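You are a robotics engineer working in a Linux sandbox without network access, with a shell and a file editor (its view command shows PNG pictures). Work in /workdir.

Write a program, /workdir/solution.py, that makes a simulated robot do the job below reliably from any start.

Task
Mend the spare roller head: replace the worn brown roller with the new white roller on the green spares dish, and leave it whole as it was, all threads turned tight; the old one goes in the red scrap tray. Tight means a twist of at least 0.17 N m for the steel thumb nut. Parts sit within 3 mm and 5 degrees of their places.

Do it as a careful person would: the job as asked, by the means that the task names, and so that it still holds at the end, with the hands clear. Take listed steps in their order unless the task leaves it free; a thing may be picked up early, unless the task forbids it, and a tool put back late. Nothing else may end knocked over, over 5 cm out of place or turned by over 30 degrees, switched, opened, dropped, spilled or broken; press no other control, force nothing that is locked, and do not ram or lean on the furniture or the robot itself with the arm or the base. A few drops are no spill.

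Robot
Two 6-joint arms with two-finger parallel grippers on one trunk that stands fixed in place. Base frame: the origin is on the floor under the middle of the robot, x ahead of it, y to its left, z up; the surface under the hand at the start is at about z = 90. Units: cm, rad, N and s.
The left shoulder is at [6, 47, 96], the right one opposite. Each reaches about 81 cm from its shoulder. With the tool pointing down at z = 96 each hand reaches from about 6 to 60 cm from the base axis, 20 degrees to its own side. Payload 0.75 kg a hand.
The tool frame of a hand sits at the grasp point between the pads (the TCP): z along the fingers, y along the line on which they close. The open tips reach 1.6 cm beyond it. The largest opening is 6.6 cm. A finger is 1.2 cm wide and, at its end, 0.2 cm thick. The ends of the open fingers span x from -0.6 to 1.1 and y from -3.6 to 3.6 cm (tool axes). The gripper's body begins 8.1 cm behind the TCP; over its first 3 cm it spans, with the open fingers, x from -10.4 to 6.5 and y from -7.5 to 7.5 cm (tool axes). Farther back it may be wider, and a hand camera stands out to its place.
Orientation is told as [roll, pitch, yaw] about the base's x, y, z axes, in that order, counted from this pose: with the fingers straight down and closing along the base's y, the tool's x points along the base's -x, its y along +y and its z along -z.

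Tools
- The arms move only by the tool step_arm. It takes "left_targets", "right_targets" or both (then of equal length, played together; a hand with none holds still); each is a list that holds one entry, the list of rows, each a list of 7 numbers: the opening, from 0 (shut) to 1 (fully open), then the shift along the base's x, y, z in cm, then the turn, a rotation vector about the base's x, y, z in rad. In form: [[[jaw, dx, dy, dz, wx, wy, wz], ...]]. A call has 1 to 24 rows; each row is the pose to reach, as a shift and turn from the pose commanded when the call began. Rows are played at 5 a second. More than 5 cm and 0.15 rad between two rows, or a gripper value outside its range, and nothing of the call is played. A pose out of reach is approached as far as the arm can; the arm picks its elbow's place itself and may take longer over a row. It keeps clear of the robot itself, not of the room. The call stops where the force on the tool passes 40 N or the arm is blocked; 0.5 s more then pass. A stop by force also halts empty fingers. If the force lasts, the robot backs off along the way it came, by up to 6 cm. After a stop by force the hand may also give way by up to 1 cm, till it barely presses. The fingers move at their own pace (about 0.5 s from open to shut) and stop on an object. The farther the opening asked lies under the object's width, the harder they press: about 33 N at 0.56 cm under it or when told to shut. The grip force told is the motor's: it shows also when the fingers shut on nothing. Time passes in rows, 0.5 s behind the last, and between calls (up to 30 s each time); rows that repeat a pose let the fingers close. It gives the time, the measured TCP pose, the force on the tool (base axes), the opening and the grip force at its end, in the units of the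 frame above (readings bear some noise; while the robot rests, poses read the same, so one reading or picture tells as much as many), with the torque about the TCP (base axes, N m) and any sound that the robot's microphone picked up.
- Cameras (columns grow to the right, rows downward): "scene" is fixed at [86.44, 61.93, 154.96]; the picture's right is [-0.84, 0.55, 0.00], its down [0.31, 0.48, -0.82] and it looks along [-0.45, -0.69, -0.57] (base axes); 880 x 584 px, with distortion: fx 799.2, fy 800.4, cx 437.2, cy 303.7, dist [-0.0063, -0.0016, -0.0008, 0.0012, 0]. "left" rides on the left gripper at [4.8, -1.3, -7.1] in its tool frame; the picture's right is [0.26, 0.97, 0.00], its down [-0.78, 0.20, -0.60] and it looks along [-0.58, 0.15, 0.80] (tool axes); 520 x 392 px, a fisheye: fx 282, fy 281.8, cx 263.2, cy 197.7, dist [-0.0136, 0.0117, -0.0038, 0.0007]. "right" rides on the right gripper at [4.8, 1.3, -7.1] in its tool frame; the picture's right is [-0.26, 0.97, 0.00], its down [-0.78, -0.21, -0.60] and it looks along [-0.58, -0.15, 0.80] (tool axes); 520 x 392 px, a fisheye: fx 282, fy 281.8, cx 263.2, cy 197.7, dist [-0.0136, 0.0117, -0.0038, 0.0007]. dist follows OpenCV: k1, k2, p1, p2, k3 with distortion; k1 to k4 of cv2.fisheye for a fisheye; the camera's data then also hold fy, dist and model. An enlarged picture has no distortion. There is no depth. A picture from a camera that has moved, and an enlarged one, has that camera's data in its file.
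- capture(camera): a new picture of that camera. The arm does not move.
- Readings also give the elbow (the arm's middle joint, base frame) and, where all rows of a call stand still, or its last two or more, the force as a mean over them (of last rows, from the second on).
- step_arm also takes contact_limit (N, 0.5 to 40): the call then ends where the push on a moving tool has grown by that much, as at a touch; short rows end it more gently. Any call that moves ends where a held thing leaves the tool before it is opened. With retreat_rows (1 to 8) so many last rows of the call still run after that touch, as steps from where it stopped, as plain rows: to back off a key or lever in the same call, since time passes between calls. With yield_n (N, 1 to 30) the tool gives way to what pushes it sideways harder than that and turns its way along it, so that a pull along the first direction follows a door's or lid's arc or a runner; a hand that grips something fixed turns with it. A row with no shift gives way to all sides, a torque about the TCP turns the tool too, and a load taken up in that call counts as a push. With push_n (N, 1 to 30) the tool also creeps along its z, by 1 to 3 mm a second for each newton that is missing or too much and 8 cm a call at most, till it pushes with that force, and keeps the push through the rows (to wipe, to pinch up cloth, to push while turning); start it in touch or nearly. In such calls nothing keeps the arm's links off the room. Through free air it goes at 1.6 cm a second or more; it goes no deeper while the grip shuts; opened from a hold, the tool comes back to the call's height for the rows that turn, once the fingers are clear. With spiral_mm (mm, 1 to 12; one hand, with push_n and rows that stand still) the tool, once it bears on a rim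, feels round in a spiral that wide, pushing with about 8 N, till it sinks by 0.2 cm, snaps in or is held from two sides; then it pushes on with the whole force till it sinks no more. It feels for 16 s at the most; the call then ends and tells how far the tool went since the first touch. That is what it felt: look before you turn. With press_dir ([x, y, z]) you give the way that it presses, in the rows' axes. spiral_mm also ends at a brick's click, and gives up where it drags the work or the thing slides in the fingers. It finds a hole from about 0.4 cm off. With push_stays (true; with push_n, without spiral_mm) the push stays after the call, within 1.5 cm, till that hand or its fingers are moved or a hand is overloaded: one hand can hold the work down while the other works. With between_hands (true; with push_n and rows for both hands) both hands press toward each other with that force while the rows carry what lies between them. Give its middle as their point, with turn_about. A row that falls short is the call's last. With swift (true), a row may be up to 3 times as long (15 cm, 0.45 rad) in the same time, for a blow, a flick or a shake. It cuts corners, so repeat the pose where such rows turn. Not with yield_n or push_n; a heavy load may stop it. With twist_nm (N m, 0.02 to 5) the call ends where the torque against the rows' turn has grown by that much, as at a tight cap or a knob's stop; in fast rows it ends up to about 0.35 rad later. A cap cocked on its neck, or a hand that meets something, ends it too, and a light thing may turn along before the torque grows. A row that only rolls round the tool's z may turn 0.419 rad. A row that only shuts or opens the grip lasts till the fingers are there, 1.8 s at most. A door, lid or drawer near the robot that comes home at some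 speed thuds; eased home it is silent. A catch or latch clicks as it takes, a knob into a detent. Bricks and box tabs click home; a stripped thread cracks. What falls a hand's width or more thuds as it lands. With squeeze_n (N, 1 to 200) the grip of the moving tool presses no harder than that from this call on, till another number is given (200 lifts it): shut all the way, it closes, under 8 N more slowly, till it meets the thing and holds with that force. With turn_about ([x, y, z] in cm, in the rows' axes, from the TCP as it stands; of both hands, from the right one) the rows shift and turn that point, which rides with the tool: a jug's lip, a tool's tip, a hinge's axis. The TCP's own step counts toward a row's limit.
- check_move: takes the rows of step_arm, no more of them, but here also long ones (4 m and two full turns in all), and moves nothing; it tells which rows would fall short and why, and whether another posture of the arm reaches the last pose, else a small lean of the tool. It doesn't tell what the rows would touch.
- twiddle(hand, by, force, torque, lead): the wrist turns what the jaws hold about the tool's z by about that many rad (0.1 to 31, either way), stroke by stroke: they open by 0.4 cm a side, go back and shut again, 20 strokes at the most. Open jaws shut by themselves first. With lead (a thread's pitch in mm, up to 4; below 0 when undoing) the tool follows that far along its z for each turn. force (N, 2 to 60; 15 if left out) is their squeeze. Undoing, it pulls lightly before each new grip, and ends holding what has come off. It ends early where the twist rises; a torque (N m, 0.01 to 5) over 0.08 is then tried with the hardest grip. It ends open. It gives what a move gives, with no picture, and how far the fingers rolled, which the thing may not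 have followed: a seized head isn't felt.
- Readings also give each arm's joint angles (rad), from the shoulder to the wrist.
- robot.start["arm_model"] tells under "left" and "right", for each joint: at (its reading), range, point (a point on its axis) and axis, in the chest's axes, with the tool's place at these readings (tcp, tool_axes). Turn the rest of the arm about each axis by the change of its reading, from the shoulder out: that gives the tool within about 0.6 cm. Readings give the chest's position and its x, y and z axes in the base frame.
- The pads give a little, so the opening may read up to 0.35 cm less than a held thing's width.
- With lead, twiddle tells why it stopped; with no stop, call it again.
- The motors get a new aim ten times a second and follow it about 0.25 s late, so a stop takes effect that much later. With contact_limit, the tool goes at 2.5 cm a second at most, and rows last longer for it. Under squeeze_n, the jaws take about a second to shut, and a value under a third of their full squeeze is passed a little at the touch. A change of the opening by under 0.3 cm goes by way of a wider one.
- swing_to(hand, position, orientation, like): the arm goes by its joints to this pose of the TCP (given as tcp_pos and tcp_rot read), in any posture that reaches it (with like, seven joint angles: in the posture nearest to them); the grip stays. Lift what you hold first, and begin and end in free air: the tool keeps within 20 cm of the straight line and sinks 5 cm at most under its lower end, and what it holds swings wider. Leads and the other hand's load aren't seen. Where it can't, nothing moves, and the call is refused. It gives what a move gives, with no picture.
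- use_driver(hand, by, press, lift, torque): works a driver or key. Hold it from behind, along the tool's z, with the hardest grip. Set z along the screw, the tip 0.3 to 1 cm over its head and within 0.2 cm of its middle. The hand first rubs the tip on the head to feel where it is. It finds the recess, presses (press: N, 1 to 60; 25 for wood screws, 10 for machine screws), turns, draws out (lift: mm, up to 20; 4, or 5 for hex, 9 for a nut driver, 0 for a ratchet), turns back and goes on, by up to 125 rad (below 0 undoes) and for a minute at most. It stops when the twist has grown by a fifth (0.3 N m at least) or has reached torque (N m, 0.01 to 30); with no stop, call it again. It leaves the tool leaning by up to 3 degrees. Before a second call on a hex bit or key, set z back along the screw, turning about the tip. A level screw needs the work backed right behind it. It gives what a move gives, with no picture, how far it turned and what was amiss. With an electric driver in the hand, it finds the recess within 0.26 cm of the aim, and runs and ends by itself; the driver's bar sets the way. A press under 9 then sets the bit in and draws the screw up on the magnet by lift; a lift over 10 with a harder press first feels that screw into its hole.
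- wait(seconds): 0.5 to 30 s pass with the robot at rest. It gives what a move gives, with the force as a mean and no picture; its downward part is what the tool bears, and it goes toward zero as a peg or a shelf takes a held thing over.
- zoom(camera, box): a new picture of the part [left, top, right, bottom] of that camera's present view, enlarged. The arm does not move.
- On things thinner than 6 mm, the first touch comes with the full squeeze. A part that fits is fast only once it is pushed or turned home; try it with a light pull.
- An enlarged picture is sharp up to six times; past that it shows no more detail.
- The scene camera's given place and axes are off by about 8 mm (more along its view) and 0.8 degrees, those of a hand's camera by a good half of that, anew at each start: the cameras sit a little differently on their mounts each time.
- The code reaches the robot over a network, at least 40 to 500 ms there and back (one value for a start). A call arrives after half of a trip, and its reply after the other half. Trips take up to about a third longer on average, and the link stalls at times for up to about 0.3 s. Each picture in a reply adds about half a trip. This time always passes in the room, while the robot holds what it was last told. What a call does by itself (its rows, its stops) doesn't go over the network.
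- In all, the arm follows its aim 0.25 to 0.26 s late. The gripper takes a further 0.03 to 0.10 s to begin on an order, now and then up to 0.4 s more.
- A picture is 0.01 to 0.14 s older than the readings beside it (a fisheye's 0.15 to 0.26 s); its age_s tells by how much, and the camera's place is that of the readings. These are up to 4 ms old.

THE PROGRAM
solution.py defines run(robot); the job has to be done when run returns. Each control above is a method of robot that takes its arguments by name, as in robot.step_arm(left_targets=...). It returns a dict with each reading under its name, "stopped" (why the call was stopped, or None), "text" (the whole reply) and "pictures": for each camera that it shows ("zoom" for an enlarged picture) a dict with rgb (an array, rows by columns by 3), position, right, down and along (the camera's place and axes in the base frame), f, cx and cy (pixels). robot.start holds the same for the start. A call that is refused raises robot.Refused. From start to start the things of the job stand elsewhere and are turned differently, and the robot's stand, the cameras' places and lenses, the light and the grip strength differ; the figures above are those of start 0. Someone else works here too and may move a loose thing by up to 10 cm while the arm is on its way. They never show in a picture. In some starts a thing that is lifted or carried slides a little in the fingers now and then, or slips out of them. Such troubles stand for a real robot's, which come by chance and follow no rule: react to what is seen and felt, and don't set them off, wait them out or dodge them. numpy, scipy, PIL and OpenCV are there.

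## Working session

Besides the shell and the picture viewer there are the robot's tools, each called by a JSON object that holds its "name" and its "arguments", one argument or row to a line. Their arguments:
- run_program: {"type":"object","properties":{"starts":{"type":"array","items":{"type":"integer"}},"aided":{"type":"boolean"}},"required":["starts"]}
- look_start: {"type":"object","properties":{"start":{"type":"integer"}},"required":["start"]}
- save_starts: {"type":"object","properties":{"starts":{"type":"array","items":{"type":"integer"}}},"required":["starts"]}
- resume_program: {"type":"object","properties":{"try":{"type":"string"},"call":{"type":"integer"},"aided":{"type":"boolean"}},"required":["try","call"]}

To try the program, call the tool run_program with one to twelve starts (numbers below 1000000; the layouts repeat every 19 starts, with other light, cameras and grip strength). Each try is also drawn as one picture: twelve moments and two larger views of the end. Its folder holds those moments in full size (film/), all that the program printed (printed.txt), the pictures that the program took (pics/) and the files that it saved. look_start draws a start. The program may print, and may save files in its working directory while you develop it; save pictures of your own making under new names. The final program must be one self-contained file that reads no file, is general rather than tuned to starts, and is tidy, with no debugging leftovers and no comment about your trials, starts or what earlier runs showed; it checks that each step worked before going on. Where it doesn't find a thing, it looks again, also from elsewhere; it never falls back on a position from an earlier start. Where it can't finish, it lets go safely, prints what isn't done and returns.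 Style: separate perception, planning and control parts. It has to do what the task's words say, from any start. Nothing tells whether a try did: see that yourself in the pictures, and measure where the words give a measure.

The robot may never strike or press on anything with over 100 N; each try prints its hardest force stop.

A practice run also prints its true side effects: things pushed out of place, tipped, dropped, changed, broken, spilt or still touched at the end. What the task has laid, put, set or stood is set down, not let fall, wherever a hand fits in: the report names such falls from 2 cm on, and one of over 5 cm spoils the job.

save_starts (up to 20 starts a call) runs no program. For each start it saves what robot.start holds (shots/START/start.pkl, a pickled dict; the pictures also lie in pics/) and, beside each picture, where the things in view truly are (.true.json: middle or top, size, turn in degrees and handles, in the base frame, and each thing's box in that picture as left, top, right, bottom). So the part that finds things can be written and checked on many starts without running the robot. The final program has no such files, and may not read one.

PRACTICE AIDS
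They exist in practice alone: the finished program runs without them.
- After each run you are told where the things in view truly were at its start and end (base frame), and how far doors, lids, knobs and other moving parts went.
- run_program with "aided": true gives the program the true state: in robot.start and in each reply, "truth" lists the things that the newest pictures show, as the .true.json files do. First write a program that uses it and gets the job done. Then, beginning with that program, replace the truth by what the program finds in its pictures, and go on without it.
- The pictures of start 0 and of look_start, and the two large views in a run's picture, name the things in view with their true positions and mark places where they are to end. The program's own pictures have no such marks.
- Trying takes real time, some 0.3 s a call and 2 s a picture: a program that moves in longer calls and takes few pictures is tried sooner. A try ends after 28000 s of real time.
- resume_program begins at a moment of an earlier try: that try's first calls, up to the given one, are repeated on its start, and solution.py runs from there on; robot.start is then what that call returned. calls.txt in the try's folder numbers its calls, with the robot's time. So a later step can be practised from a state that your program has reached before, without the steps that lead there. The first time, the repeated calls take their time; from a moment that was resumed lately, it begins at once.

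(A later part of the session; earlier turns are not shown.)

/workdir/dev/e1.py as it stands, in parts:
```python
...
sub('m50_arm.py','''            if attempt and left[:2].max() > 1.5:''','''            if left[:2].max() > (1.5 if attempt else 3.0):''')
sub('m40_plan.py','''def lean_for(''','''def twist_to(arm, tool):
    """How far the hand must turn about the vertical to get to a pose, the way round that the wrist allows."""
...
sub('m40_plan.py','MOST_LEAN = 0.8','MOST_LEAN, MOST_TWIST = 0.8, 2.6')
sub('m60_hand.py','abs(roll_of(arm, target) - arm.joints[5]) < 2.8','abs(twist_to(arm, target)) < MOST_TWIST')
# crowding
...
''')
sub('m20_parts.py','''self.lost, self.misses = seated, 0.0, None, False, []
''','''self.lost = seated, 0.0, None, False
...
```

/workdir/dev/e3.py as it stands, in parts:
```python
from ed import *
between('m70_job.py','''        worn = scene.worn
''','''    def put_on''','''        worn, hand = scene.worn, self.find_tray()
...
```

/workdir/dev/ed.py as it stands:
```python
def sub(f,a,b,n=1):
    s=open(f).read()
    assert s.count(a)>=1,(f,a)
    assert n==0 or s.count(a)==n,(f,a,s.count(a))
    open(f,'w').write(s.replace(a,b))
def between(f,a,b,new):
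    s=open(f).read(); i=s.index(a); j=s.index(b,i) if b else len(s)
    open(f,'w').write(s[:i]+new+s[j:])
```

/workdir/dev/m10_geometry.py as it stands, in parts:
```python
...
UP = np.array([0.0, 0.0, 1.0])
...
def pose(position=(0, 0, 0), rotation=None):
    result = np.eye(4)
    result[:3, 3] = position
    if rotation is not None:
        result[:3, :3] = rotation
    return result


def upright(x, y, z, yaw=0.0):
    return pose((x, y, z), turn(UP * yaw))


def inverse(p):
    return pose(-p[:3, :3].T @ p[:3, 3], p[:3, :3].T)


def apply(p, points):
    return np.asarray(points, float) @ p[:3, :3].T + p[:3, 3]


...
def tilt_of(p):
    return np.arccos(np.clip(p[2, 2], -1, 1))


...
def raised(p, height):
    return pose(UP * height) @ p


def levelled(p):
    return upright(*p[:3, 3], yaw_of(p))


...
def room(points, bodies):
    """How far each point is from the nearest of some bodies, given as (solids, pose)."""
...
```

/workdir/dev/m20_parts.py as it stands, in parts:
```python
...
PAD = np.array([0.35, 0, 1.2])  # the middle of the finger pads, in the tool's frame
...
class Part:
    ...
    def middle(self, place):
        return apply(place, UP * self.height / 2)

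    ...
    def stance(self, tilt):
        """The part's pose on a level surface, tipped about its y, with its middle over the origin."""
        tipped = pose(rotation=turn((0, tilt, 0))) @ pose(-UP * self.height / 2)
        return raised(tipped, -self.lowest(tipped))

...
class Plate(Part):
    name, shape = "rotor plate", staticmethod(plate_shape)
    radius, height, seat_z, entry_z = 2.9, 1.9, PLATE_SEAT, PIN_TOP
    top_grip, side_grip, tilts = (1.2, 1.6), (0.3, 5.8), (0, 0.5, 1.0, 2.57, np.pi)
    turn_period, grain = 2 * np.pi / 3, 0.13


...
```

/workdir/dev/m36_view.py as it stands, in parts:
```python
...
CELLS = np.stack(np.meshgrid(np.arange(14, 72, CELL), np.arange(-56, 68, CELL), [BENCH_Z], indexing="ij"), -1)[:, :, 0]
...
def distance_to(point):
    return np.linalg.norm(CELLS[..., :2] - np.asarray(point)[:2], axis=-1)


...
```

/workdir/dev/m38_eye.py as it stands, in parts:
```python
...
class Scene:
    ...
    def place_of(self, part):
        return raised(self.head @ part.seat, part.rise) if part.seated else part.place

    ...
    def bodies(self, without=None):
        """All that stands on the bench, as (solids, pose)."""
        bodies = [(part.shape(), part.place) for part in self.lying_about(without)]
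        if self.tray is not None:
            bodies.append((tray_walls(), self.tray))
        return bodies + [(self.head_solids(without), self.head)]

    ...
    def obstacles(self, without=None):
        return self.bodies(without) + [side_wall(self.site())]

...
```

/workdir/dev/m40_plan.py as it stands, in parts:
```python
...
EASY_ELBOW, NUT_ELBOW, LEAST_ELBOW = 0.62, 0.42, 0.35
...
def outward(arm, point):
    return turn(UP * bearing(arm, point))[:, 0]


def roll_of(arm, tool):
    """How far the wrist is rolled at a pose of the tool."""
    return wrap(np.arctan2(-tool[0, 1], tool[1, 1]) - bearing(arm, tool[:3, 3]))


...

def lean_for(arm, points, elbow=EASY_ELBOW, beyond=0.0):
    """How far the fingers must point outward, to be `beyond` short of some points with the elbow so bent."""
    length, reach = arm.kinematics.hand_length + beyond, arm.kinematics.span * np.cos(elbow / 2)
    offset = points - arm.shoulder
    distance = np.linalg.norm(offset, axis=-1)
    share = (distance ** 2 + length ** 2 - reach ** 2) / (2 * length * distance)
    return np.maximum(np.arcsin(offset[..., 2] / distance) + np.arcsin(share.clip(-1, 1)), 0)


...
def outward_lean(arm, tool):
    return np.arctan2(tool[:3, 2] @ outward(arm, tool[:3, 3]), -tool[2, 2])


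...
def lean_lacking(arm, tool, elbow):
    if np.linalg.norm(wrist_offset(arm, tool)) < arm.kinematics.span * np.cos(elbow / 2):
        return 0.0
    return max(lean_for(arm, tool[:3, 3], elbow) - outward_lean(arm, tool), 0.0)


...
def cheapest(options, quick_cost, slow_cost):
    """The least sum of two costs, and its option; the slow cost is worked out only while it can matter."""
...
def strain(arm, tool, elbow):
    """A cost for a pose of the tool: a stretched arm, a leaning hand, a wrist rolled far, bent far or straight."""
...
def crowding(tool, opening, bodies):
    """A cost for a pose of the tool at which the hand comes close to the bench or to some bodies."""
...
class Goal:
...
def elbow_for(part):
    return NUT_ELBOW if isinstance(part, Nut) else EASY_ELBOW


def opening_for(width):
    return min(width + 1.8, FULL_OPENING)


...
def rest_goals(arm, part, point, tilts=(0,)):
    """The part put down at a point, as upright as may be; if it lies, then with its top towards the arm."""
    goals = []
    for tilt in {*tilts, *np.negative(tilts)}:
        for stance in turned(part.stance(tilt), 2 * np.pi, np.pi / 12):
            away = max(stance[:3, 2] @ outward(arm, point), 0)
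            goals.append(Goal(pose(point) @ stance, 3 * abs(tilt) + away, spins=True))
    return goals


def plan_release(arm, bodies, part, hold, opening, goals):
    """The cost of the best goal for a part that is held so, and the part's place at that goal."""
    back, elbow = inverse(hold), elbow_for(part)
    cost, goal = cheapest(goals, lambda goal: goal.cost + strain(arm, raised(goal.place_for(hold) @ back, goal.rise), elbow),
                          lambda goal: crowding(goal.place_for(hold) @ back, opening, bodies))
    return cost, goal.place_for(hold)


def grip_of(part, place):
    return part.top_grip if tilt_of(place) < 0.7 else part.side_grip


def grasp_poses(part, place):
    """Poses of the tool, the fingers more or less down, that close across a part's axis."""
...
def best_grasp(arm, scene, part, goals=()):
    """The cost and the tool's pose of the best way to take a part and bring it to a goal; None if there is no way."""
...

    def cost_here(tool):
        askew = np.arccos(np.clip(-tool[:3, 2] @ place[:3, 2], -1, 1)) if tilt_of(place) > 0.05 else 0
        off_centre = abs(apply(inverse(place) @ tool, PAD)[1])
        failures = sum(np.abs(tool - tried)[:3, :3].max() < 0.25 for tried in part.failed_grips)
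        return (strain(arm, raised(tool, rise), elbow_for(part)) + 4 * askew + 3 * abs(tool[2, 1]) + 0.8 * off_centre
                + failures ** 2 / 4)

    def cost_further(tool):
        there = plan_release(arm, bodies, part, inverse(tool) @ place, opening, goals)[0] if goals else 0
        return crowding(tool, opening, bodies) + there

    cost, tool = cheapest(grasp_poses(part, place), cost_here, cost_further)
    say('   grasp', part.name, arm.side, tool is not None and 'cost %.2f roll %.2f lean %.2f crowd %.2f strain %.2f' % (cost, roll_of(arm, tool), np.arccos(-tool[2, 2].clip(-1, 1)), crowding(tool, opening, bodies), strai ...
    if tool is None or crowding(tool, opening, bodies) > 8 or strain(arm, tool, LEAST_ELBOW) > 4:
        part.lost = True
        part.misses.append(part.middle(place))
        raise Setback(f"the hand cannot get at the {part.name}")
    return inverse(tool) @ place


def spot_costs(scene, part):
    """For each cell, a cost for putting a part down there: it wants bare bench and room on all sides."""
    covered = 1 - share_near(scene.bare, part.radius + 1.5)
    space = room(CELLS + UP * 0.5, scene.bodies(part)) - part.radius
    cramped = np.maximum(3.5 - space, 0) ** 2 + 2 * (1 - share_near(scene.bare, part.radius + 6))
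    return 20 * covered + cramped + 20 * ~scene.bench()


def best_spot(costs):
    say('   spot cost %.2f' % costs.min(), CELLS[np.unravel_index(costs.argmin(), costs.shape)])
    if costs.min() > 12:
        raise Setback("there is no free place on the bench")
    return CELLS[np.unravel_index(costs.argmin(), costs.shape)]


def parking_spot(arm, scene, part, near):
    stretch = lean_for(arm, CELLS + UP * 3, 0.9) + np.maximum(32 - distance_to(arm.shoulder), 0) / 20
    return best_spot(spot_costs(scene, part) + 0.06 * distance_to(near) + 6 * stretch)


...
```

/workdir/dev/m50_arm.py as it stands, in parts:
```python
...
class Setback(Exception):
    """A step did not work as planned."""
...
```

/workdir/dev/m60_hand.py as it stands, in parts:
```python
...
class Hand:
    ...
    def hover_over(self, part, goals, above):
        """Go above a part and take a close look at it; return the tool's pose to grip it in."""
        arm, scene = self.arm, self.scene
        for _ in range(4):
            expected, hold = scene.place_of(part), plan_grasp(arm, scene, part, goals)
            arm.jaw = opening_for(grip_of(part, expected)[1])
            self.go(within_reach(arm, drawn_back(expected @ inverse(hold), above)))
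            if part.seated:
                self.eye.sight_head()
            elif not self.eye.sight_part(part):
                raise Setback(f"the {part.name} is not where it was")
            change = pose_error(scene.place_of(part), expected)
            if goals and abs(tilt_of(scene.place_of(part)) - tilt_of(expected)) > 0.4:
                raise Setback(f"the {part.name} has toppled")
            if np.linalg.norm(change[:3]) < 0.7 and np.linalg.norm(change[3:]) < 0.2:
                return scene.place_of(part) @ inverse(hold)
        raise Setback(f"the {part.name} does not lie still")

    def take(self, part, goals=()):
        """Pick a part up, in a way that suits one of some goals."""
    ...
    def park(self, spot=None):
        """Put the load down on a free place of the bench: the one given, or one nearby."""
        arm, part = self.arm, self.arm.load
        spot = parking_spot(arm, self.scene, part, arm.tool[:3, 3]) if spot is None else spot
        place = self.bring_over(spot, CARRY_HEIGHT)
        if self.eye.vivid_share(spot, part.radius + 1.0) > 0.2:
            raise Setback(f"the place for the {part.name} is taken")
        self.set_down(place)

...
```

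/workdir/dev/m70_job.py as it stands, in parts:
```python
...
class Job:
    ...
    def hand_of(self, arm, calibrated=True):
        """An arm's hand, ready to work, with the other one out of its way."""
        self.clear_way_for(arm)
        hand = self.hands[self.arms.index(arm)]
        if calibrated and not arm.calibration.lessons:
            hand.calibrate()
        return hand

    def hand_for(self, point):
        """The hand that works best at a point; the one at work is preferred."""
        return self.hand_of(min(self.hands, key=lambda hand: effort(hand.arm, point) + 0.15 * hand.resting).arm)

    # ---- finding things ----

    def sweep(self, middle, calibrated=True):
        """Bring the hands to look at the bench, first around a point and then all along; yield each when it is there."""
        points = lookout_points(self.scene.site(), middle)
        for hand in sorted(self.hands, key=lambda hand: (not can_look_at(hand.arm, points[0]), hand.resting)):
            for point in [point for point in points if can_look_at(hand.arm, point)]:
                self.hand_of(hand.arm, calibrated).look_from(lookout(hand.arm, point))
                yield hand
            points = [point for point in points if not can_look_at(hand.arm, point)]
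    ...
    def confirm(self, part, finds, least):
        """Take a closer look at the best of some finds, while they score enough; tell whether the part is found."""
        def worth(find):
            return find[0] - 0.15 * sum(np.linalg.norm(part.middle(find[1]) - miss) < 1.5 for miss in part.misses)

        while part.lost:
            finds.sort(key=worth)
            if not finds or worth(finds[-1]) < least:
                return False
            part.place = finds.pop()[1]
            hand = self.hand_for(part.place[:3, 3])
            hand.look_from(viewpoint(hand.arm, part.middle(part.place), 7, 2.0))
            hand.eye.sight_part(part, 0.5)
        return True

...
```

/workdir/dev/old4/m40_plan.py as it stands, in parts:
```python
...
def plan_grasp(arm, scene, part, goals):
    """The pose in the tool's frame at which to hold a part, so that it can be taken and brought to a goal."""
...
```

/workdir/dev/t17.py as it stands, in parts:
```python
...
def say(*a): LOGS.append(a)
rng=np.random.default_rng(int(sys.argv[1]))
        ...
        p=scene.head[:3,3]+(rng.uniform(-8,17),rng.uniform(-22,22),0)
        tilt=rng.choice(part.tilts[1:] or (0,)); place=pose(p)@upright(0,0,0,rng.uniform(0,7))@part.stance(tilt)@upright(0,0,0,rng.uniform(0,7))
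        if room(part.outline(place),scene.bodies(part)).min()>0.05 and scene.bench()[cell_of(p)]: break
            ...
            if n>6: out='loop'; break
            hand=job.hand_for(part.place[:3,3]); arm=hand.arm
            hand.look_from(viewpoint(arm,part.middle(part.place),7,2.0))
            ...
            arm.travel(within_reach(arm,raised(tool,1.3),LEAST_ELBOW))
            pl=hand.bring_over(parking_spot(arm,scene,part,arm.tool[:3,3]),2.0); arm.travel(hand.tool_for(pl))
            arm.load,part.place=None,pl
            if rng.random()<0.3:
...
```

```bash
cd /workdir/dev; cat > /tmp/e.py <<'EOF'
from ed import *
between('m40_plan.py','    def cost_here(tool):','def spot_costs','''    def cost_here(tool):
        askew = np.arccos(np.clip(-tool[:3, 2] @ place[:3, 2], -1, 1)) if tilt_of(place) > 0.05 else 0
        off_centre = abs(apply(inverse(place) @ tool, PAD)[1])
        failures = sum(np.abs(tool - tried)[:3, :3].max() < 0.25 for tried in part.failed_grips)
        return (strain(arm, raised(tool, rise), elbow_for(part)) + 4 * askew + 3 * abs(tool[2, 1]) + 0.8 * off_centre
                + failures ** 2 / 4)

    def cost_further(tool):
        crowded = crowding(tool, opening, bodies)
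        if crowded > 8 or lean_lacking(arm, tool, LEAST_ELBOW) > 0.03:
            return np.inf
        return crowded + (plan_release(arm, bodies, part, inverse(tool) @ place, opening, goals)[0] if goals else 0)

    return cheapest(grasp_poses(part, place), cost_here, cost_further)


def plan_hold(arm, scene, part, goals):
    """The pose in the tool's frame at which to hold a part."""
    tool, place = best_grasp(arm, scene, part, goals)[1], scene.place_of(part)
    say('   grasp', part.name, arm.side, tool is not None and 'roll %.2f lean %.2f crowd %.2f strain %.2f' % (roll_of(arm, tool), np.arccos(-tool[2, 2].clip(-1, 1)), crowding(tool, opening_for(grip_of(part, place)[1]), scene.obstacles(part)), strain(arm, tool, LEAST_ELBOW)))
    if tool is None:
        part.lost = True
        part.misses.append(part.middle(place))
        raise Setback(f"the hand cannot get at the {part.name}")
    return inverse(tool) @ place


''')
sub('m40_plan.py','''    stretch = lean_for(arm, CELLS + UP * 3, 0.9) + np.maximum(32 - distance_to(arm.shoulder), 0) / 20
    return best_spot(spot_costs(scene, part) + 0.06 * distance_to(near) + 6 * stretch)
''','''    """A free place that the arm reaches with ease; for a toppled load, one far enough out for the hand to lean."""
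    part, nearest = arm.load, 32 if tilt_of(arm.tool @ arm.hold) < 0.9 else 50
    stretch = lean_for(arm, CELLS + UP * 3, 0.9) + np.maximum(nearest - distance_to(arm.shoulder), 0) / 20
    return best_spot(spot_costs(scene, part) + 0.06 * distance_to(arm.tool[:3, 3]) + 6 * stretch)
''')
sub('m40_plan.py','def parking_spot(arm, scene, part, near):','def parking_spot(arm, scene):')
sub('m60_hand.py','parking_spot(arm, self.scene, part, arm.tool[:3, 3])','parking_spot(arm, self.scene)')
sub('m60_hand.py','plan_grasp(','plan_hold(')
sub('m70_job.py','''            hand = self.hand_for(part.place[:3, 3])
            hand.take(part)
''','''            hand = self.hand_to_take(part)
            hand.take(part)
''')
sub('m70_job.py','''    # ---- finding things ----
''','''    def hand_to_take(self, part):
        """The hand that gets the best grip on a part; the one at work is preferred."""
        return self.hand_of(min(self.hands, key=lambda hand: best_grasp(hand.arm, self.scene, part)[0] + hand.resting).arm)

    # ---- finding things ----
''')
for f in ('t16.py','t17.py'):
    sub(f,'plan_grasp','plan_hold'); sub(f,'parking_spot(arm,scene,part,arm.tool[:3,3])','parking_spot(arm,scene)')
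    sub(f,'job.hand_for(part.place[:3,3])','job.hand_to_take(part)')
    sub(f,'tilt=rng.choice(part.tilts[1:] or (0,))',"tilt=rng.choice({'thumb nut':(1.57,1.57,0.82,np.pi),'rotor plate':(2.57,np.pi),'new roller':(1.57,),'cover':(0,)}[part.name])")
    sub(f,'arm.load,part.place=None,pl','arm.load,part.place=None,(levelled(pose((*pl[:2,3],90),pl[:3,:3])) if tilt_of(pl)<1.1 else pl if abs(tilt_of(pl)-1.85)>0.01 else pose((*pl[:2,3],90))@upright(0,0,0,np.arctan2(pl[1,2],pl[0,2]))@part.stance(1.57))')
EOF
PYTHONPATH=. python /tmp/e.py; grep -n "plan_grasp\|parking_spot" m*.py x_*.py | cut -c1-120; (timeout 300 python t17.py 1 150 > ../v/o1.txt 2>&1 &) ; timeout 300 python t17.py 2 150 > ../v/o2.txt 2>&1; sleep 15; cat ../v/o1.txt ../v/o2.txt | cut -c1-200 | head -90
```

```text
m40_plan.py:286:def parking_spot(arm, scene):
m60_hand.py:206:        spot = parking_spot(arm, self.scene) if spot is None else spot
031_start20 thumb nut 1.57 [-0.9 -8.2  0. ] gap 0.1 1 the hand cannot get at the thumb nut
031_start30 thumb nut 1.57 [ 8.  -5.2  0. ] gap 2.4 1 the hand cannot get at the thumb nut
031_start28 cover 0 [16.1  1.8  0. ] gap 5.7 1 the hand cannot get at the cover
031_start20 thumb nut 1.57 [-5.7  4.4  0. ] gap 0.1 1 the hand cannot get at the thumb nut
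031_start20 thumb nut 1.57 [13.9 -3.6  0. ] gap 0.1 7 loop
        grasp thumb nut left roll -1.86 lean 0.10 crowd 3.18 strain 0.38
        spot cost 1.11 [42.   7.6 90. ]
        release cost 4.81 roll 0.05 tilt 1.57
        grasp thumb nut left roll 0.05 lean 0.29 crowd 0.10 strain 0.30
        spot cost 0.73 [42.   7.6 90. ]
        release cost 5.11 roll 0.05 tilt 1.57
        grasp thumb nut left roll 0.05 lean 0.29 crowd 0.10 strain 0.30
        spot cost 0.73 [42.   7.6 90. ]
        release cost 5.11 roll 0.05 tilt 1.57
031_start21 thumb nut 1.57 [ 16.6 -21.9   0. ] gap 3.2 7 loop
        grasp thumb nut right roll -0.34 lean 0.20 crowd 0.00 strain 0.25
        spot cost 1.37 [ 46.4 -17.6  90. ]
        release cost 5.16 roll -1.67 tilt 1.57
        grasp thumb nut right roll 1.47 lean 0.20 crowd 0.00 strain 0.42
        spot cost 0.68 [ 46.4 -17.6  90. ]
        release cost 4.92 roll -0.11 tilt 1.57
        grasp thumb nut right roll -0.11 lean 0.20 crowd 0.00 strain 0.21
        spot cost 0.68 [ 46.4 -17.6  90. ]
        release cost 4.92 roll -0.11 tilt 1.57
031_start28 new roller 1.57 [ 16.5 -13.3   0. ] gap 4.4 1 the hand cannot get at the new roller
031_start24 cover 0 [16.5 -5.8  0. ] gap 4.9 1 the hand cannot get at the cover
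031_start19 thumb nut 3.14 [ 15.8 -12.8   0. ] gap 6.7 7 loop
        grasp thumb nut left roll -0.08 lean 0.79 crowd 0.64 strain 0.80
        spot cost 1.71 [47.2 10.8 90. ]
        release cost 6.28 roll 1.49 tilt 1.85
        grasp thumb nut left roll -1.64 lean 0.00 crowd 0.63 strain 0.25
        spot cost 1.09 [47.2 10.8 90. ]
        release cost 5.07 roll -2.41 tilt 1.57
        grasp thumb nut left roll 0.72 lean 0.20 crowd 0.09 strain 0.30
        spot cost 1.09 [47.2 10.8 90. ]
        release cost 5.10 roll 0.72 tilt 1.57
031_start19 thumb nut 1.57 [ 5.9 -3.4  0. ] gap 0.1 1 the hand cannot get at the thumb nut
('cover', np.int64(0)) Counter({1: 11, 'X': 2})
('new roller', np.float64(1.6)) Counter({2: 14, 1: 9, 'X': 1, 3: 1})
('rotor plate', np.float64(2.6)) Counter({2: 8, 1: 6})
('rotor plate', np.float64(3.1)) Counter({2: 8})
('thumb nut', np.float64(0.8)) Counter({1: 6, 4: 1})
('thumb nut', np.float64(1.6)) Counter({1: 12, 2: 7, 'X': 6, 3: 3})
('thumb nut', np.float64(3.1)) Counter({2: 4, 3: 4, 'X': 1})
Counter({'travel': 1446, 'limit0': 1442, 'maxt': 4.890551328659058, 'limit1': 4})
031_start30 thumb nut 1.57 [ 7.5 -5.   0. ] gap 2.2 1 the hand cannot get at the thumb nut
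031_start26 new roller 1.57 [ 14.7 -10.1   0. ] gap 1.5 1 the right arm cannot reach its aim
031_start30 thumb nut 1.57 [ 7.4 -9.5  0. ] gap 2.3 1 the left arm cannot reach its aim
031_start20 new roller 1.57 [ 9.2 -5.3  0. ] gap 1.4 7 loop
        grasp new roller left roll 0.39 lean 0.10 crowd 1.18 strain 0.16
        spot cost 0.58 [41.6  8.4 90. ]
        release cost 4.89 roll 0.56 tilt 1.57
        grasp new roller left roll 0.56 lean 0.10 crowd 0.00 strain 0.18
        spot cost 0.49 [41.6  8.4 90. ]
        release cost 4.89 roll 0.56 tilt 1.57
        grasp new roller left roll 0.56 lean 0.10 crowd 0.00 strain 0.18
        spot cost 0.49 [41.6  8.4 90. ]
        release cost 4.89 roll 0.56 tilt 1.57
031_start19 new roller 1.57 [ -7.  -21.3   0. ] gap 0.6 7 loop
        grasp new roller right roll 2.07 lean 0.10 crowd 1.49 strain 0.41
        spot cost 1.03 [ 45.2 -13.2  90. ]
        release cost 4.82 roll 0.07 tilt 1.57
        grasp new roller right roll 0.07 lean 0.39 crowd 0.00 strain 0.40
        spot cost 0.05 [ 45.2 -13.2  90. ]
        release cost 5.11 roll 0.07 tilt 1.57
        grasp new roller right roll 0.07 lean 0.39 crowd 0.00 strain 0.40
        spot cost 0.05 [ 45.2 -13.2  90. ]
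        release cost 5.11 roll 0.07 tilt 1.57
031_start28 new roller 1.57 [11.2  1.8  0. ] gap 4.4 7 loop
        grasp new roller left roll -1.95 lean 0.28 crowd 0.63 strain 0.57
        spot cost 1.26 [53.2 25.6 90. ]
        release cost 4.99 roll 0.94 tilt 1.57
        grasp new roller left roll 0.94 lean 0.10 crowd 0.04 strain 0.24
        spot cost 0.67 [53.2 25.6 90. ]
        release cost 4.99 roll 0.94 tilt 1.57
        grasp new roller left roll 0.94 lean 0.10 crowd 0.04 strain 0.24
        spot cost 0.67 [53.2 25.6 90. ]
        release cost 4.99 roll 0.94 tilt 1.57
031_start28 new roller 1.57 [15.7 -8.6  0. ] gap 6.3 1 the hand cannot get at the new roller
031_start20 thumb nut 1.57 [ 7.8 -3.1  0. ] gap 1.4 7 loop
        grasp thumb nut left roll -0.77 lean 0.28 crowd 3.22 strain 0.39
        spot cost 1.00 [42.   7.6 90. ]
        release cost 4.81 roll 0.05 tilt 1.57
        grasp thumb nut left roll 0.05 lean 0.29 crowd 0.10 strain 0.30
        spot cost 0.73 [42.   7.6 90. ]
        release cost 5.11 roll 0.05 tilt 1.57
        grasp thumb nut left roll 0.05 lean 0.29 crowd 0.10 strain 0.30
        spot cost 0.73 [42.   7.6 90. ]
        release cost 5.11 roll 0.05 tilt 1.57
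031_start19 thumb nut 3.14 [ 7.4 -8.9  0. ] gap 1.9 7 loop
```

```bash
cd /workdir/dev; tail -12 ../v/o2.txt | cut -c1-220; cat > /tmp/e.py <<'EOF'
from ed import *
between('m40_plan.py','def parking_spot(','def effort','''def parking_spot(arm, scene):
    """A free place that the arm reaches with ease; for a toppled load, one where the hand has room to lean."""
    part, distances = arm.load, distance_to(arm.shoulder)
    stretch = lean_for(arm, CELLS + UP * 3, 0.9) + np.maximum(32 - distances, 0) / 20
    costs = spot_costs(scene, part) + 0.06 * distance_to(arm.tool[:3, 3]) + 6 * stretch
    if tilt_of(arm.tool @ arm.hold) > 0.9:
        behind = CELLS + 10 * (arm.shoulder - CELLS) / distances[..., None] * (1, 1, 0) + UP * 4
        costs += 0.3 * np.maximum(48 - distances, 0) + 0.6 * np.maximum(8 - room(behind, scene.bodies(part)), 0)
    return best_spot(costs)


''')
EOF
PYTHONPATH=. python /tmp/e.py;  (timeout 300 python t17.py 1 150 > ../v/o1.txt 2>&1 &) ; timeout 300 python t17.py 2 150 > ../v/o2.txt 2>&1; sleep 15; cat ../v/o1.txt ../v/o2.txt | cut -c1-200 | head -90
```

```text
        spot cost 0.37 [54.  28.8 90. ]
        release cost 5.12 roll 0.10 tilt 1.57
('cover', np.int64(0)) Counter({1: 12})
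('new roller', np.float64(1.6)) Counter({1: 8, 2: 6, 'X': 6, 3: 2})
('rotor plate', np.float64(2.6)) Counter({2: 6, 1: 2})
('rotor plate', np.float64(3.1)) Counter({2: 14})
('thumb nut', np.float64(0.8)) Counter({1: 12, 2: 1})
('thumb nut', np.float64(1.6)) Counter({1: 12, 2: 7, 'X': 3, 3: 3, 4: 1})
('thumb nut', np.float64(3.1)) Counter({2: 6, 3: 2, 'X': 1})
Counter({'travel': 1589, 'limit0': 1582, 'limit1': 5, 'maxt': 4.781934976577759, 'guard': 2})
right [52. -7. 95.] [-0.2   0.68 -0.71] 1.14 [52. -7. 92.] [-0.2   0.68 -0.71] 1.14 [ 0.5   1.16  0.19  0.76  1.61 -1.24]
left [ 53.   7. 103.] [ 0.37 -0.32 -0.87] 0.0 [ 54.   5. 103.] [ 0.68  0.04 -0.73] -3.0 [ 0.72  0.69  0.7  -0.01  1.31  0.01]
031_start20 thumb nut 1.57 [2.7 8.1 0. ] gap 0.3 1 the hand cannot get at the thumb nut
031_start28 thumb nut 3.14 [  2.5 -18.4   0. ] gap 1.3 7 loop
        grasp thumb nut left roll -0.29 lean 0.69 crowd 0.67 strain 0.73
        spot cost 2.95 [40.4  3.6 90. ]
        release cost 6.55 roll -1.70 tilt 1.85
        grasp thumb nut left roll 1.42 lean 0.20 crowd 0.00 strain 0.41
        spot cost 2.25 [40.4  3.6 90. ]
        release cost 5.16 roll 1.67 tilt 1.57
        grasp thumb nut left roll 1.67 lean 0.20 crowd 0.00 strain 0.45
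        spot cost 2.29 [40.4  3.6 90. ]
        release cost 5.16 roll 1.67 tilt 1.57
031_start28 new roller 1.57 [ 16.5 -13.3   0. ] gap 4.4 1 the hand cannot get at the new roller
031_start23 thumb nut 0.82 [5.9 3.2 0. ] gap 0.1 1 the hand cannot get at the thumb nut
031_start30 cover 0 [14.9  5.8  0. ] gap 2.0 1 the hand cannot get at the cover
031_start29 thumb nut 3.14 [-2.3 12.   0. ] gap 3.9 7 loop
        grasp thumb nut left roll 0.89 lean 0.79 crowd 0.64 strain 0.92
        spot cost 2.59 [33.6 14.8 90. ]
        release cost 6.26 roll 1.37 tilt 1.85
        grasp thumb nut left roll -1.76 lean 0.10 crowd 0.03 strain 0.36
        spot cost 2.34 [33.6 14.8 90. ]
        release cost 5.11 roll -1.48 tilt 1.57
        grasp thumb nut left roll -1.48 lean 0.10 crowd 0.00 strain 0.32
        spot cost 2.36 [33.6 14.8 90. ]
        release cost 5.11 roll -1.48 tilt 1.57
('cover', np.int64(0)) Counter({1: 10, 'X': 1})
('new roller', np.float64(1.6)) Counter({1: 10, 2: 6, 3: 3, 'X': 1})
('rotor plate', np.float64(2.6)) Counter({2: 3, 1: 3})
('rotor plate', np.float64(3.1)) Counter({2: 4})
('thumb nut', np.float64(0.8)) Counter({1: 4, 3: 1, 'X': 1})
('thumb nut', np.float64(1.6)) Counter({2: 13, 1: 11, 'X': 1})
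('thumb nut', np.float64(3.1)) Counter({2: 7, 3: 4, 'X': 2})
Counter({'travel': 1268, 'limit0': 1267, 'maxt': 5.974058151245117, 'limit1': 1})
031_start23 rotor plate 2.57 [ -4.7 -13.9   0. ] gap 0.7 7 loop
        grasp rotor plate right roll 1.38 lean 0.61 crowd 0.19 strain 0.81
        spot cost 4.16 [ 46.4 -22.   90. ]
        release cost 8.36 roll -0.29 tilt 2.57
        grasp rotor plate right roll -0.29 lean 0.61 crowd 0.00 strain 0.65
        spot cost 3.06 [ 46.4 -22.   90. ]
        release cost 8.36 roll -0.29 tilt 2.57
        grasp rotor plate right roll -0.29 lean 0.61 crowd 0.00 strain 0.65
        spot cost 3.06 [ 46.4 -22.   90. ]
        release cost 8.36 roll -0.29 tilt 2.57
031_start19 rotor plate 2.57 [ 13.  -14.5   0. ] gap 4.5 7 loop
        grasp rotor plate right roll 1.13 lean 0.75 crowd 0.65 strain 0.92
        spot cost 1.93 [ 44.  -20.4  90. ]
        release cost 8.31 roll -0.61 tilt 2.57
        grasp rotor plate right roll -0.61 lean 0.61 crowd 0.00 strain 0.70
        spot cost 0.68 [ 44.  -20.4  90. ]
        release cost 8.37 roll -0.35 tilt 2.57
        grasp rotor plate right roll -0.35 lean 0.61 crowd 0.00 strain 0.66
        spot cost 0.68 [ 44.  -20.4  90. ]
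        release cost 8.37 roll -0.35 tilt 2.57
031_start30 thumb nut 3.14 [ 11.2 -15.9   0. ] gap 3.3 7 loop
        grasp thumb nut left roll 0.25 lean 0.79 crowd 1.35 strain 0.82
        spot cost 2.03 [49.6 27.2 90. ]
        release cost 6.24 roll 1.20 tilt 1.85
        grasp thumb nut left roll -1.93 lean 0.10 crowd 0.00 strain 0.39
        spot cost 0.28 [49.6 27.2 90. ]
        release cost 5.06 roll -1.65 tilt 1.57
        grasp thumb nut left roll -1.65 lean 0.10 crowd 0.00 strain 0.35
        spot cost 0.31 [49.2 27.2 90. ]
        release cost 5.05 roll -1.65 tilt 1.57
031_start28 new roller 1.57 [  7.1 -17.1   0. ] gap 3.5 1 the right arm cannot reach its aim
031_start28 cover 0 [15.3  1.5  0. ] gap 5.6 1 the hand cannot get at the cover
('cover', np.int64(0)) Counter({1: 8, 'X': 1})
('new roller', np.float64(1.6)) Counter({1: 13, 2: 8, 3: 3, 'X': 1})
('rotor plate', np.float64(2.6)) Counter({2: 6, 1: 3, 'X': 2})
('rotor plate', np.float64(3.1)) Counter({2: 6, 3: 1})
('thumb nut', np.float64(0.8)) Counter({1: 13, 2: 1})
('thumb nut', np.float64(1.6)) Counter({1: 8, 2: 7})
('thumb nut', np.float64(3.1)) Counter({3: 3, 2: 2, 'X': 1})
Counter({'travel': 1303, 'limit0': 1300, 'maxt': 5.925847053527832, 'limit1': 2, 'guard': 1})
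right [ 54.  -2. 103.] [ 0.74 -0.06 -0.67] 1.87 [ 51. -13. 103.] [ 0.16  0.12 -0.98] 0.0 [ 0.95  1.03  0.2  -0.7   1.43 -1.59]
```

```bash
cd /workdir/dev; cat > /tmp/e.py <<'EOF'
from ed import *
between('m40_plan.py','def parking_spot(','def effort','''def parking_spot(arm, scene):
    """A free place that the arm reaches with ease; for a toppled load, one where the hand has room to lean."""
    part, distances = arm.load, distance_to(arm.shoulder)
    if tilt_of(arm.tool @ arm.hold) < 0.9:
        awkward = 6 * lean_for(arm, CELLS + UP * 3, 0.9) + 0.3 * np.maximum(32 - distances, 0)
    else:
        behind = CELLS + 10 * (arm.shoulder - CELLS) / distances[..., None] * (1, 1, 0) + UP * 4
        awkward = 0.03 * (distances - 52) ** 2 + 0.6 * np.maximum(8 - room(behind, scene.bodies(part)), 0)
    return best_spot(spot_costs(scene, part) + 0.06 * distance_to(arm.tool[:3, 3]) + awkward)


''')
sub('m40_plan.py','''def lean_for(arm, points, elbow=EASY_ELBOW, beyond=0.0):''','''def lean_for(arm, points, elbow=EASY_ELBOW, beyond=0.0, sideways=0.0):''')
sub('m40_plan.py','''    share = (distance ** 2 + length ** 2 - reach ** 2) / (2 * length * distance)''','''    share = (distance ** 2 + length ** 2 - reach ** 2) / (2 * length * np.cos(sideways) * distance)''')
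sub('m40_plan.py','''    return max(lean_for(arm, tool[:3, 3], elbow) - outward_lean(arm, tool), 0.0)''','''    sideways = np.arcsin(tool[:3, 2] @ np.cross(outward(arm, tool[:3, 3]), UP))
    return max(lean_for(arm, tool[:3, 3], elbow, sideways=sideways) - outward_lean(arm, tool), 0.0)''')
sub('m40_plan.py','''            away = max(stance[:3, 2] @ outward(arm, point), 0)
''','''            away = np.sin(abs(tilt)) + stance[:3, 2] @ outward(arm, point)
''')
sub('m20_parts.py','(0, 0.5, 1.0, 2.57, np.pi)','(0, 0.5, 1.0, 1.2, 2.57, np.pi)')
for f in ('t16.py','t17.py'): sub(f,'tilt_of(pl)<1.1','tilt_of(pl)<1.3')
EOF
PYTHONPATH=. python /tmp/e.py;  (timeout 400 python t17.py 3 240 > ../v/o1.txt 2>&1 &) ; timeout 400 python t17.py 4 240 > ../v/o2.txt 2>&1; sleep 15; cat ../v/o1.txt ../v/o2.txt | cut -c1-200 | head -90
```

```text
031_start28 thumb nut 1.57 [15.9 -9.5  0. ] gap 5.1 1 the hand cannot get at the thumb nut
031_start24 cover 0 [ 14.  -17.5   0. ] gap 1.9 1 the hand cannot get at the cover
031_start28 new roller 1.57 [ 10.7 -19.2   0. ] gap 1.7 1 the hand cannot get at the new roller
031_start30 thumb nut 1.57 [ 15.6 -16.7   0. ] gap 8.0 1 the hand cannot get at the thumb nut
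031_start22 thumb nut 1.57 [-6. -4.  0.] gap 0.2 1 the hand cannot get at the thumb nut
031_start28 new roller 1.57 [ 14.7 -13.9   0. ] gap 3.5 1 the hand cannot get at the new roller
031_start30 new roller 1.57 [ 15.7 -12.4   0. ] gap 7.2 1 the hand cannot get at the new roller
('cover', np.int64(0)) Counter({1: 13, 'X': 1})
('new roller', np.float64(1.6)) Counter({2: 21, 1: 17, 'X': 3, 3: 3})
('rotor plate', np.float64(2.6)) Counter({1: 9, 2: 4})
('rotor plate', np.float64(3.1)) Counter({2: 14})
('thumb nut', np.float64(0.8)) Counter({1: 16, 2: 1})
('thumb nut', np.float64(1.6)) Counter({1: 18, 2: 15, 'X': 3, 5: 1})
('thumb nut', np.float64(3.1)) Counter({2: 10, 3: 3, 4: 1})
Counter({'travel': 2044, 'limit0': 2044, 'maxt': 4.680782318115234})
031_start30 thumb nut 0.82 [ 11.7 -18.3   0. ] gap 4.1 1 the hand cannot get at the thumb nut
031_start30 new roller 1.57 [ 14.5 -17.7   0. ] gap 6.7 1 the hand cannot get at the new roller
031_start25 thumb nut 1.57 [ 7.  -2.1  0. ] gap 1.4 1 the hand cannot get at the thumb nut
031_start28 cover 0 [ 13.4 -10.    0. ] gap 2.1 1 the hand cannot get at the cover
031_start23 new roller 1.57 [ 14.6 -19.9   0. ] gap 9.2 7 loop
        grasp new roller right roll -0.54 lean 0.10 crowd 0.00 strain 0.18
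        spot cost 2.97 [ 45.2 -27.6  90. ]
        release cost 5.42 roll 2.42 tilt 1.57
        grasp new roller right roll -0.72 lean 0.39 crowd 0.01 strain 0.50
        spot cost 2.13 [ 45.2 -27.6  90. ]
        release cost 5.36 roll 0.59 tilt 1.57
        grasp new roller right roll 0.59 lean 0.39 crowd 0.00 strain 0.48
        spot cost 2.13 [ 45.2 -27.6  90. ]
        release cost 5.36 roll 0.59 tilt 1.57
031_start24 new roller 1.57 [ 7.7 -5.3  0. ] gap 2.3 1 the hand cannot get at the new roller
('cover', np.int64(0)) Counter({1: 12, 'X': 1})
('new roller', np.float64(1.6)) Counter({2: 15, 1: 11, 'X': 3, 3: 3})
('rotor plate', np.float64(2.6)) Counter({2: 10, 1: 6})
('rotor plate', np.float64(3.1)) Counter({2: 14, 3: 1})
('thumb nut', np.float64(0.8)) Counter({1: 6, 2: 2, 'X': 1})
('thumb nut', np.float64(1.6)) Counter({2: 11, 1: 11, 3: 2, 'X': 1})
('thumb nut', np.float64(3.1)) Counter({2: 10, 3: 3, 4: 2})
Counter({'travel': 1849, 'limit0': 1849, 'maxt': 6.75243067741394})
```

```bash
cd /workdir/dev; cat x_drop.py; cat x_common.py | cut -c1-220; cat build.sh
```

```text
# ---- dev only: let the load fall at random rows ----
DROP_P=0.42; DROP_MAX=5; DROP=dict(load=None,at=None,n=0,rng=None)
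_send=Arm.send
def _dropping(self,aims,jaws=None,**o):
    d=DROP
    if d['rng'] is None: d['rng']=np.random.default_rng(int(abs(self.link.robot.start['left_tcp_pos'][0]*1e4+self.link.robot.start['right_tcp_pos'][1]*1e6))+SEED)
    if self.load is None and all(a.load is None for a in ARMS): d['load']=None
    if self not in ARMS: ARMS.append(self)
    if self.load is not None and jaws is None and self.jaw==0:
        if d['load'] is not self.load:
            d['load']=self.load; d['at']=int(d['rng'].uniform(3,26)) if d['rng'].random()<DROP_P and d['n']<DROP_MAX else None
        if d['at'] is not None:
            if d['at']<len(aims):
                k=d['at']; d['at']=None; d['n']+=1; wide=min(self.opening+0.5,FULL_OPENING)
                aims=list(aims[:k+1])+[aims[min(k+1,len(aims)-1)]]*4
                aims=aims[:24]; jaws=([0.0]*k+[wide,wide,wide,0.0,0.0])[:24]
                _send(self,aims,jaws,**o); _send(self,[self.aim],[0.0])
                say('   DROPPED',self.load.name,(self.tool@self.hold)[:3,3],self.opening)
                return 'dropped by harness' if self.has_lost_load() else None
            d['at']-=len(aims)
    return _send(self,aims,jaws,**o)
Arm.send=_dropping; ARMS=[]; SEED=1
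TRIES=5; DEADLINE=1900


# ---- dev only ----
import pickle,time,traceback
LOG=open('log.txt','w'); np.set_printoptions(precision=3,suppress=True,linewidth=200)
T0=time.time(); LINK=[None]; TRUE={}
def say(*a):
    l=LINK[0]
    if a[0] in('STEP','SETBACK') and l:
        a=(*a,'| call',l.n,'t %.0f real %.0f'%(l.readings['time_s'],time.time()-T0)); tr()
    print(*a,file=LOG,flush=True)
def extra(r): return [l for l in r['text'].split('\n') if not l.startswith(('left','right','chest','time'))]
_call=Link.call; Link.n=0
def _counted(self,name,**a):
    LINK[0]=self
    r=_call(self,name,**a); self.n+=1
    if self.readings['time_s']>DEADLINE: raise RuntimeError('deadline')
    if r.get('truth'): TRUE['now']=(self.n,[t for t in r['truth'] if 'centre' in t and any(k in t['name'] for k in('roller','nut','cover','plate','tray'))])
    if 'sound' in r.get('text','') or 'heard' in r.get('text',''): say('   SOUND',self.n,[l[:150] for l in extra(r) if 'sound' in l or 'heard' in l])
    if r.get('stopped'): say('   STOP',self.n,r['stopped'][:150])
    return r
Link.call=_counted
def tr():
    if TRUE: say('   truth#%d'%TRUE['now'][0],' '.join('%s%s/%d/%d'%(t['name'].split()[-1] if 'brown' not in t['name'] else 'brown',tuple(t['centre']),t['yaw'],t['tilt']) for t in TRUE['now'][1]).replace(', ',','))
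class _P(pickle.Pickler):
    def persistent_id(self,o):
        if callable(o) and getattr(o,'__module__',0)==__name__ and globals().get(getattr(o,'__name__',''),0) is o: return 'C'+o.__name__
        if o is ROBOT[0]: return 'R'
class _U(pickle.Unpickler):
    def persistent_load(self,p): return ROBOT[0] if p=='R' else globals()[p[1:]]
ROBOT=[None]
def checkpoint(job,name):
    link=job.arms[0].link; ROBOT[0]=link.robot; r=link.readings
    link.readings={k:v for k,v in r.items() if k not in('pictures','truth')}
    with open('ck_%s.pkl'%name,'wb') as f: _P(f).dump(job)
def restore(robot,path):
    ROBOT[0]=robot
    job=_U(open('/workdir/runs/'+path,'rb')).load(); job.arms[0].link.readings=robot.start; LINK[0]=job.arms[0].link
    return job
RESUME=None; LAST=99; DEADLINE=2200
def run(robot):
    job,first=(restore(robot,RESUME),int(RESUME.split('_')[-1][:-4])) if RESUME else (Job(robot),0)
    LINK[0]=job.arms[0].link
    try:
        for i,(task,step) in list(enumerate(job.steps()))[first:LAST]:
            say('STEP',i,task); checkpoint(job,i)
            trouble=job.persist(step)
            if trouble: say('GAVE UP',trouble); print('gave up',i,trouble); break
        say('STEP','end'); job.finish()
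    except BaseException: say(traceback.format_exc()); print('crash')
# record the inputs of the fits for offline replay
_init=Picture.__init__
def _init2(self,data,contrast=1.0): _init(self,data,contrast); self.contrast=contrast
Picture.__init__=_init2
def _gs(self):
    d=dict(self.__dict__); d.pop('tones'); d['rgb']=cv2.imencode('.png',d['rgb'])[1]; return d
def _ss(self,d):
    self.__dict__.update(d); self.rgb=cv2.imdecode(d['rgb'],1)
    self.tones=self.contrast*cv2.GaussianBlur(np.sqrt(self.rgb.astype(np.float32)+8),(0,0),0.7)
Picture.__getstate__=_gs; Picture.__setstate__=_ss
def _vgs(self): return (self.picture,self.camera,self.others)
def _vss(self,s): self.__init__(*s)
View.__getstate__=_vgs; View.__setstate__=_vss
REC=open('fits.pkl','wb'); NREC=[0]
def _rec(f):
    def g(*a):
        r=f(*a); say('   #%d'%NREC[0],f.__name__) if r is None and f.__name__=='fit_head' else 0
        _P(REC).dump(dict(n=NREC[0],name=f.__name__,args=a,res=r,truth=TRUE.get('now'),call=LINK[0].n)); REC.flush(); NREC[0]+=1
        return r
    return g
for _n in('fit_head','fit_part','fit_on_seat','fit_load','find_tray','likely_places','likely_perches','tinted_places'): globals()[_n]=_rec(globals()[_n])
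_fh=find_head
def find_head(view,solids):
    global fit_head
    keep,fit_head=fit_head,fit_head.__closure__[0].cell_contents
    try: return _rec(_fh)(view,solids)
    finally: fit_head=keep
_say=say
def say(*a):
    if TRUE and isinstance(a[0],str):
        if a[0].startswith(('   stroke','   grip ')) or a[0]=='   grip': a=(*a,' '.join('%.1f/%d'%(t['centre'][2],t['yaw']) for t in TRUE['now'][1] if 'nut' in t['name'] and t['centre'][2]>97))
    if isinstance(a[0],str) and a[0].startswith(('   head','   seat','   part','   load','   tray','   find_head')): a=(*a,'#%d'%(NREC[0]-1))
    _say(*a)
#!/bin/bash
# build.sh [extra.py]: concatenates the modules (and an experiment) into solution.py
cd /workdir/dev; cat m[0-9]*.py $1 > ../solution.py; python3 -m py_compile ../solution.py && echo built
```

```bash
cd /workdir/dev; sed -i 's/SEED=1$/SEED=2/; s/^TRIES=5; DEADLINE=1900/DEADLINE=2600/; s/DROP_MAX=5/DROP_MAX=4/' x_drop.py; ./build.sh "x_common.py x_drop.py"
```

```text
built
```

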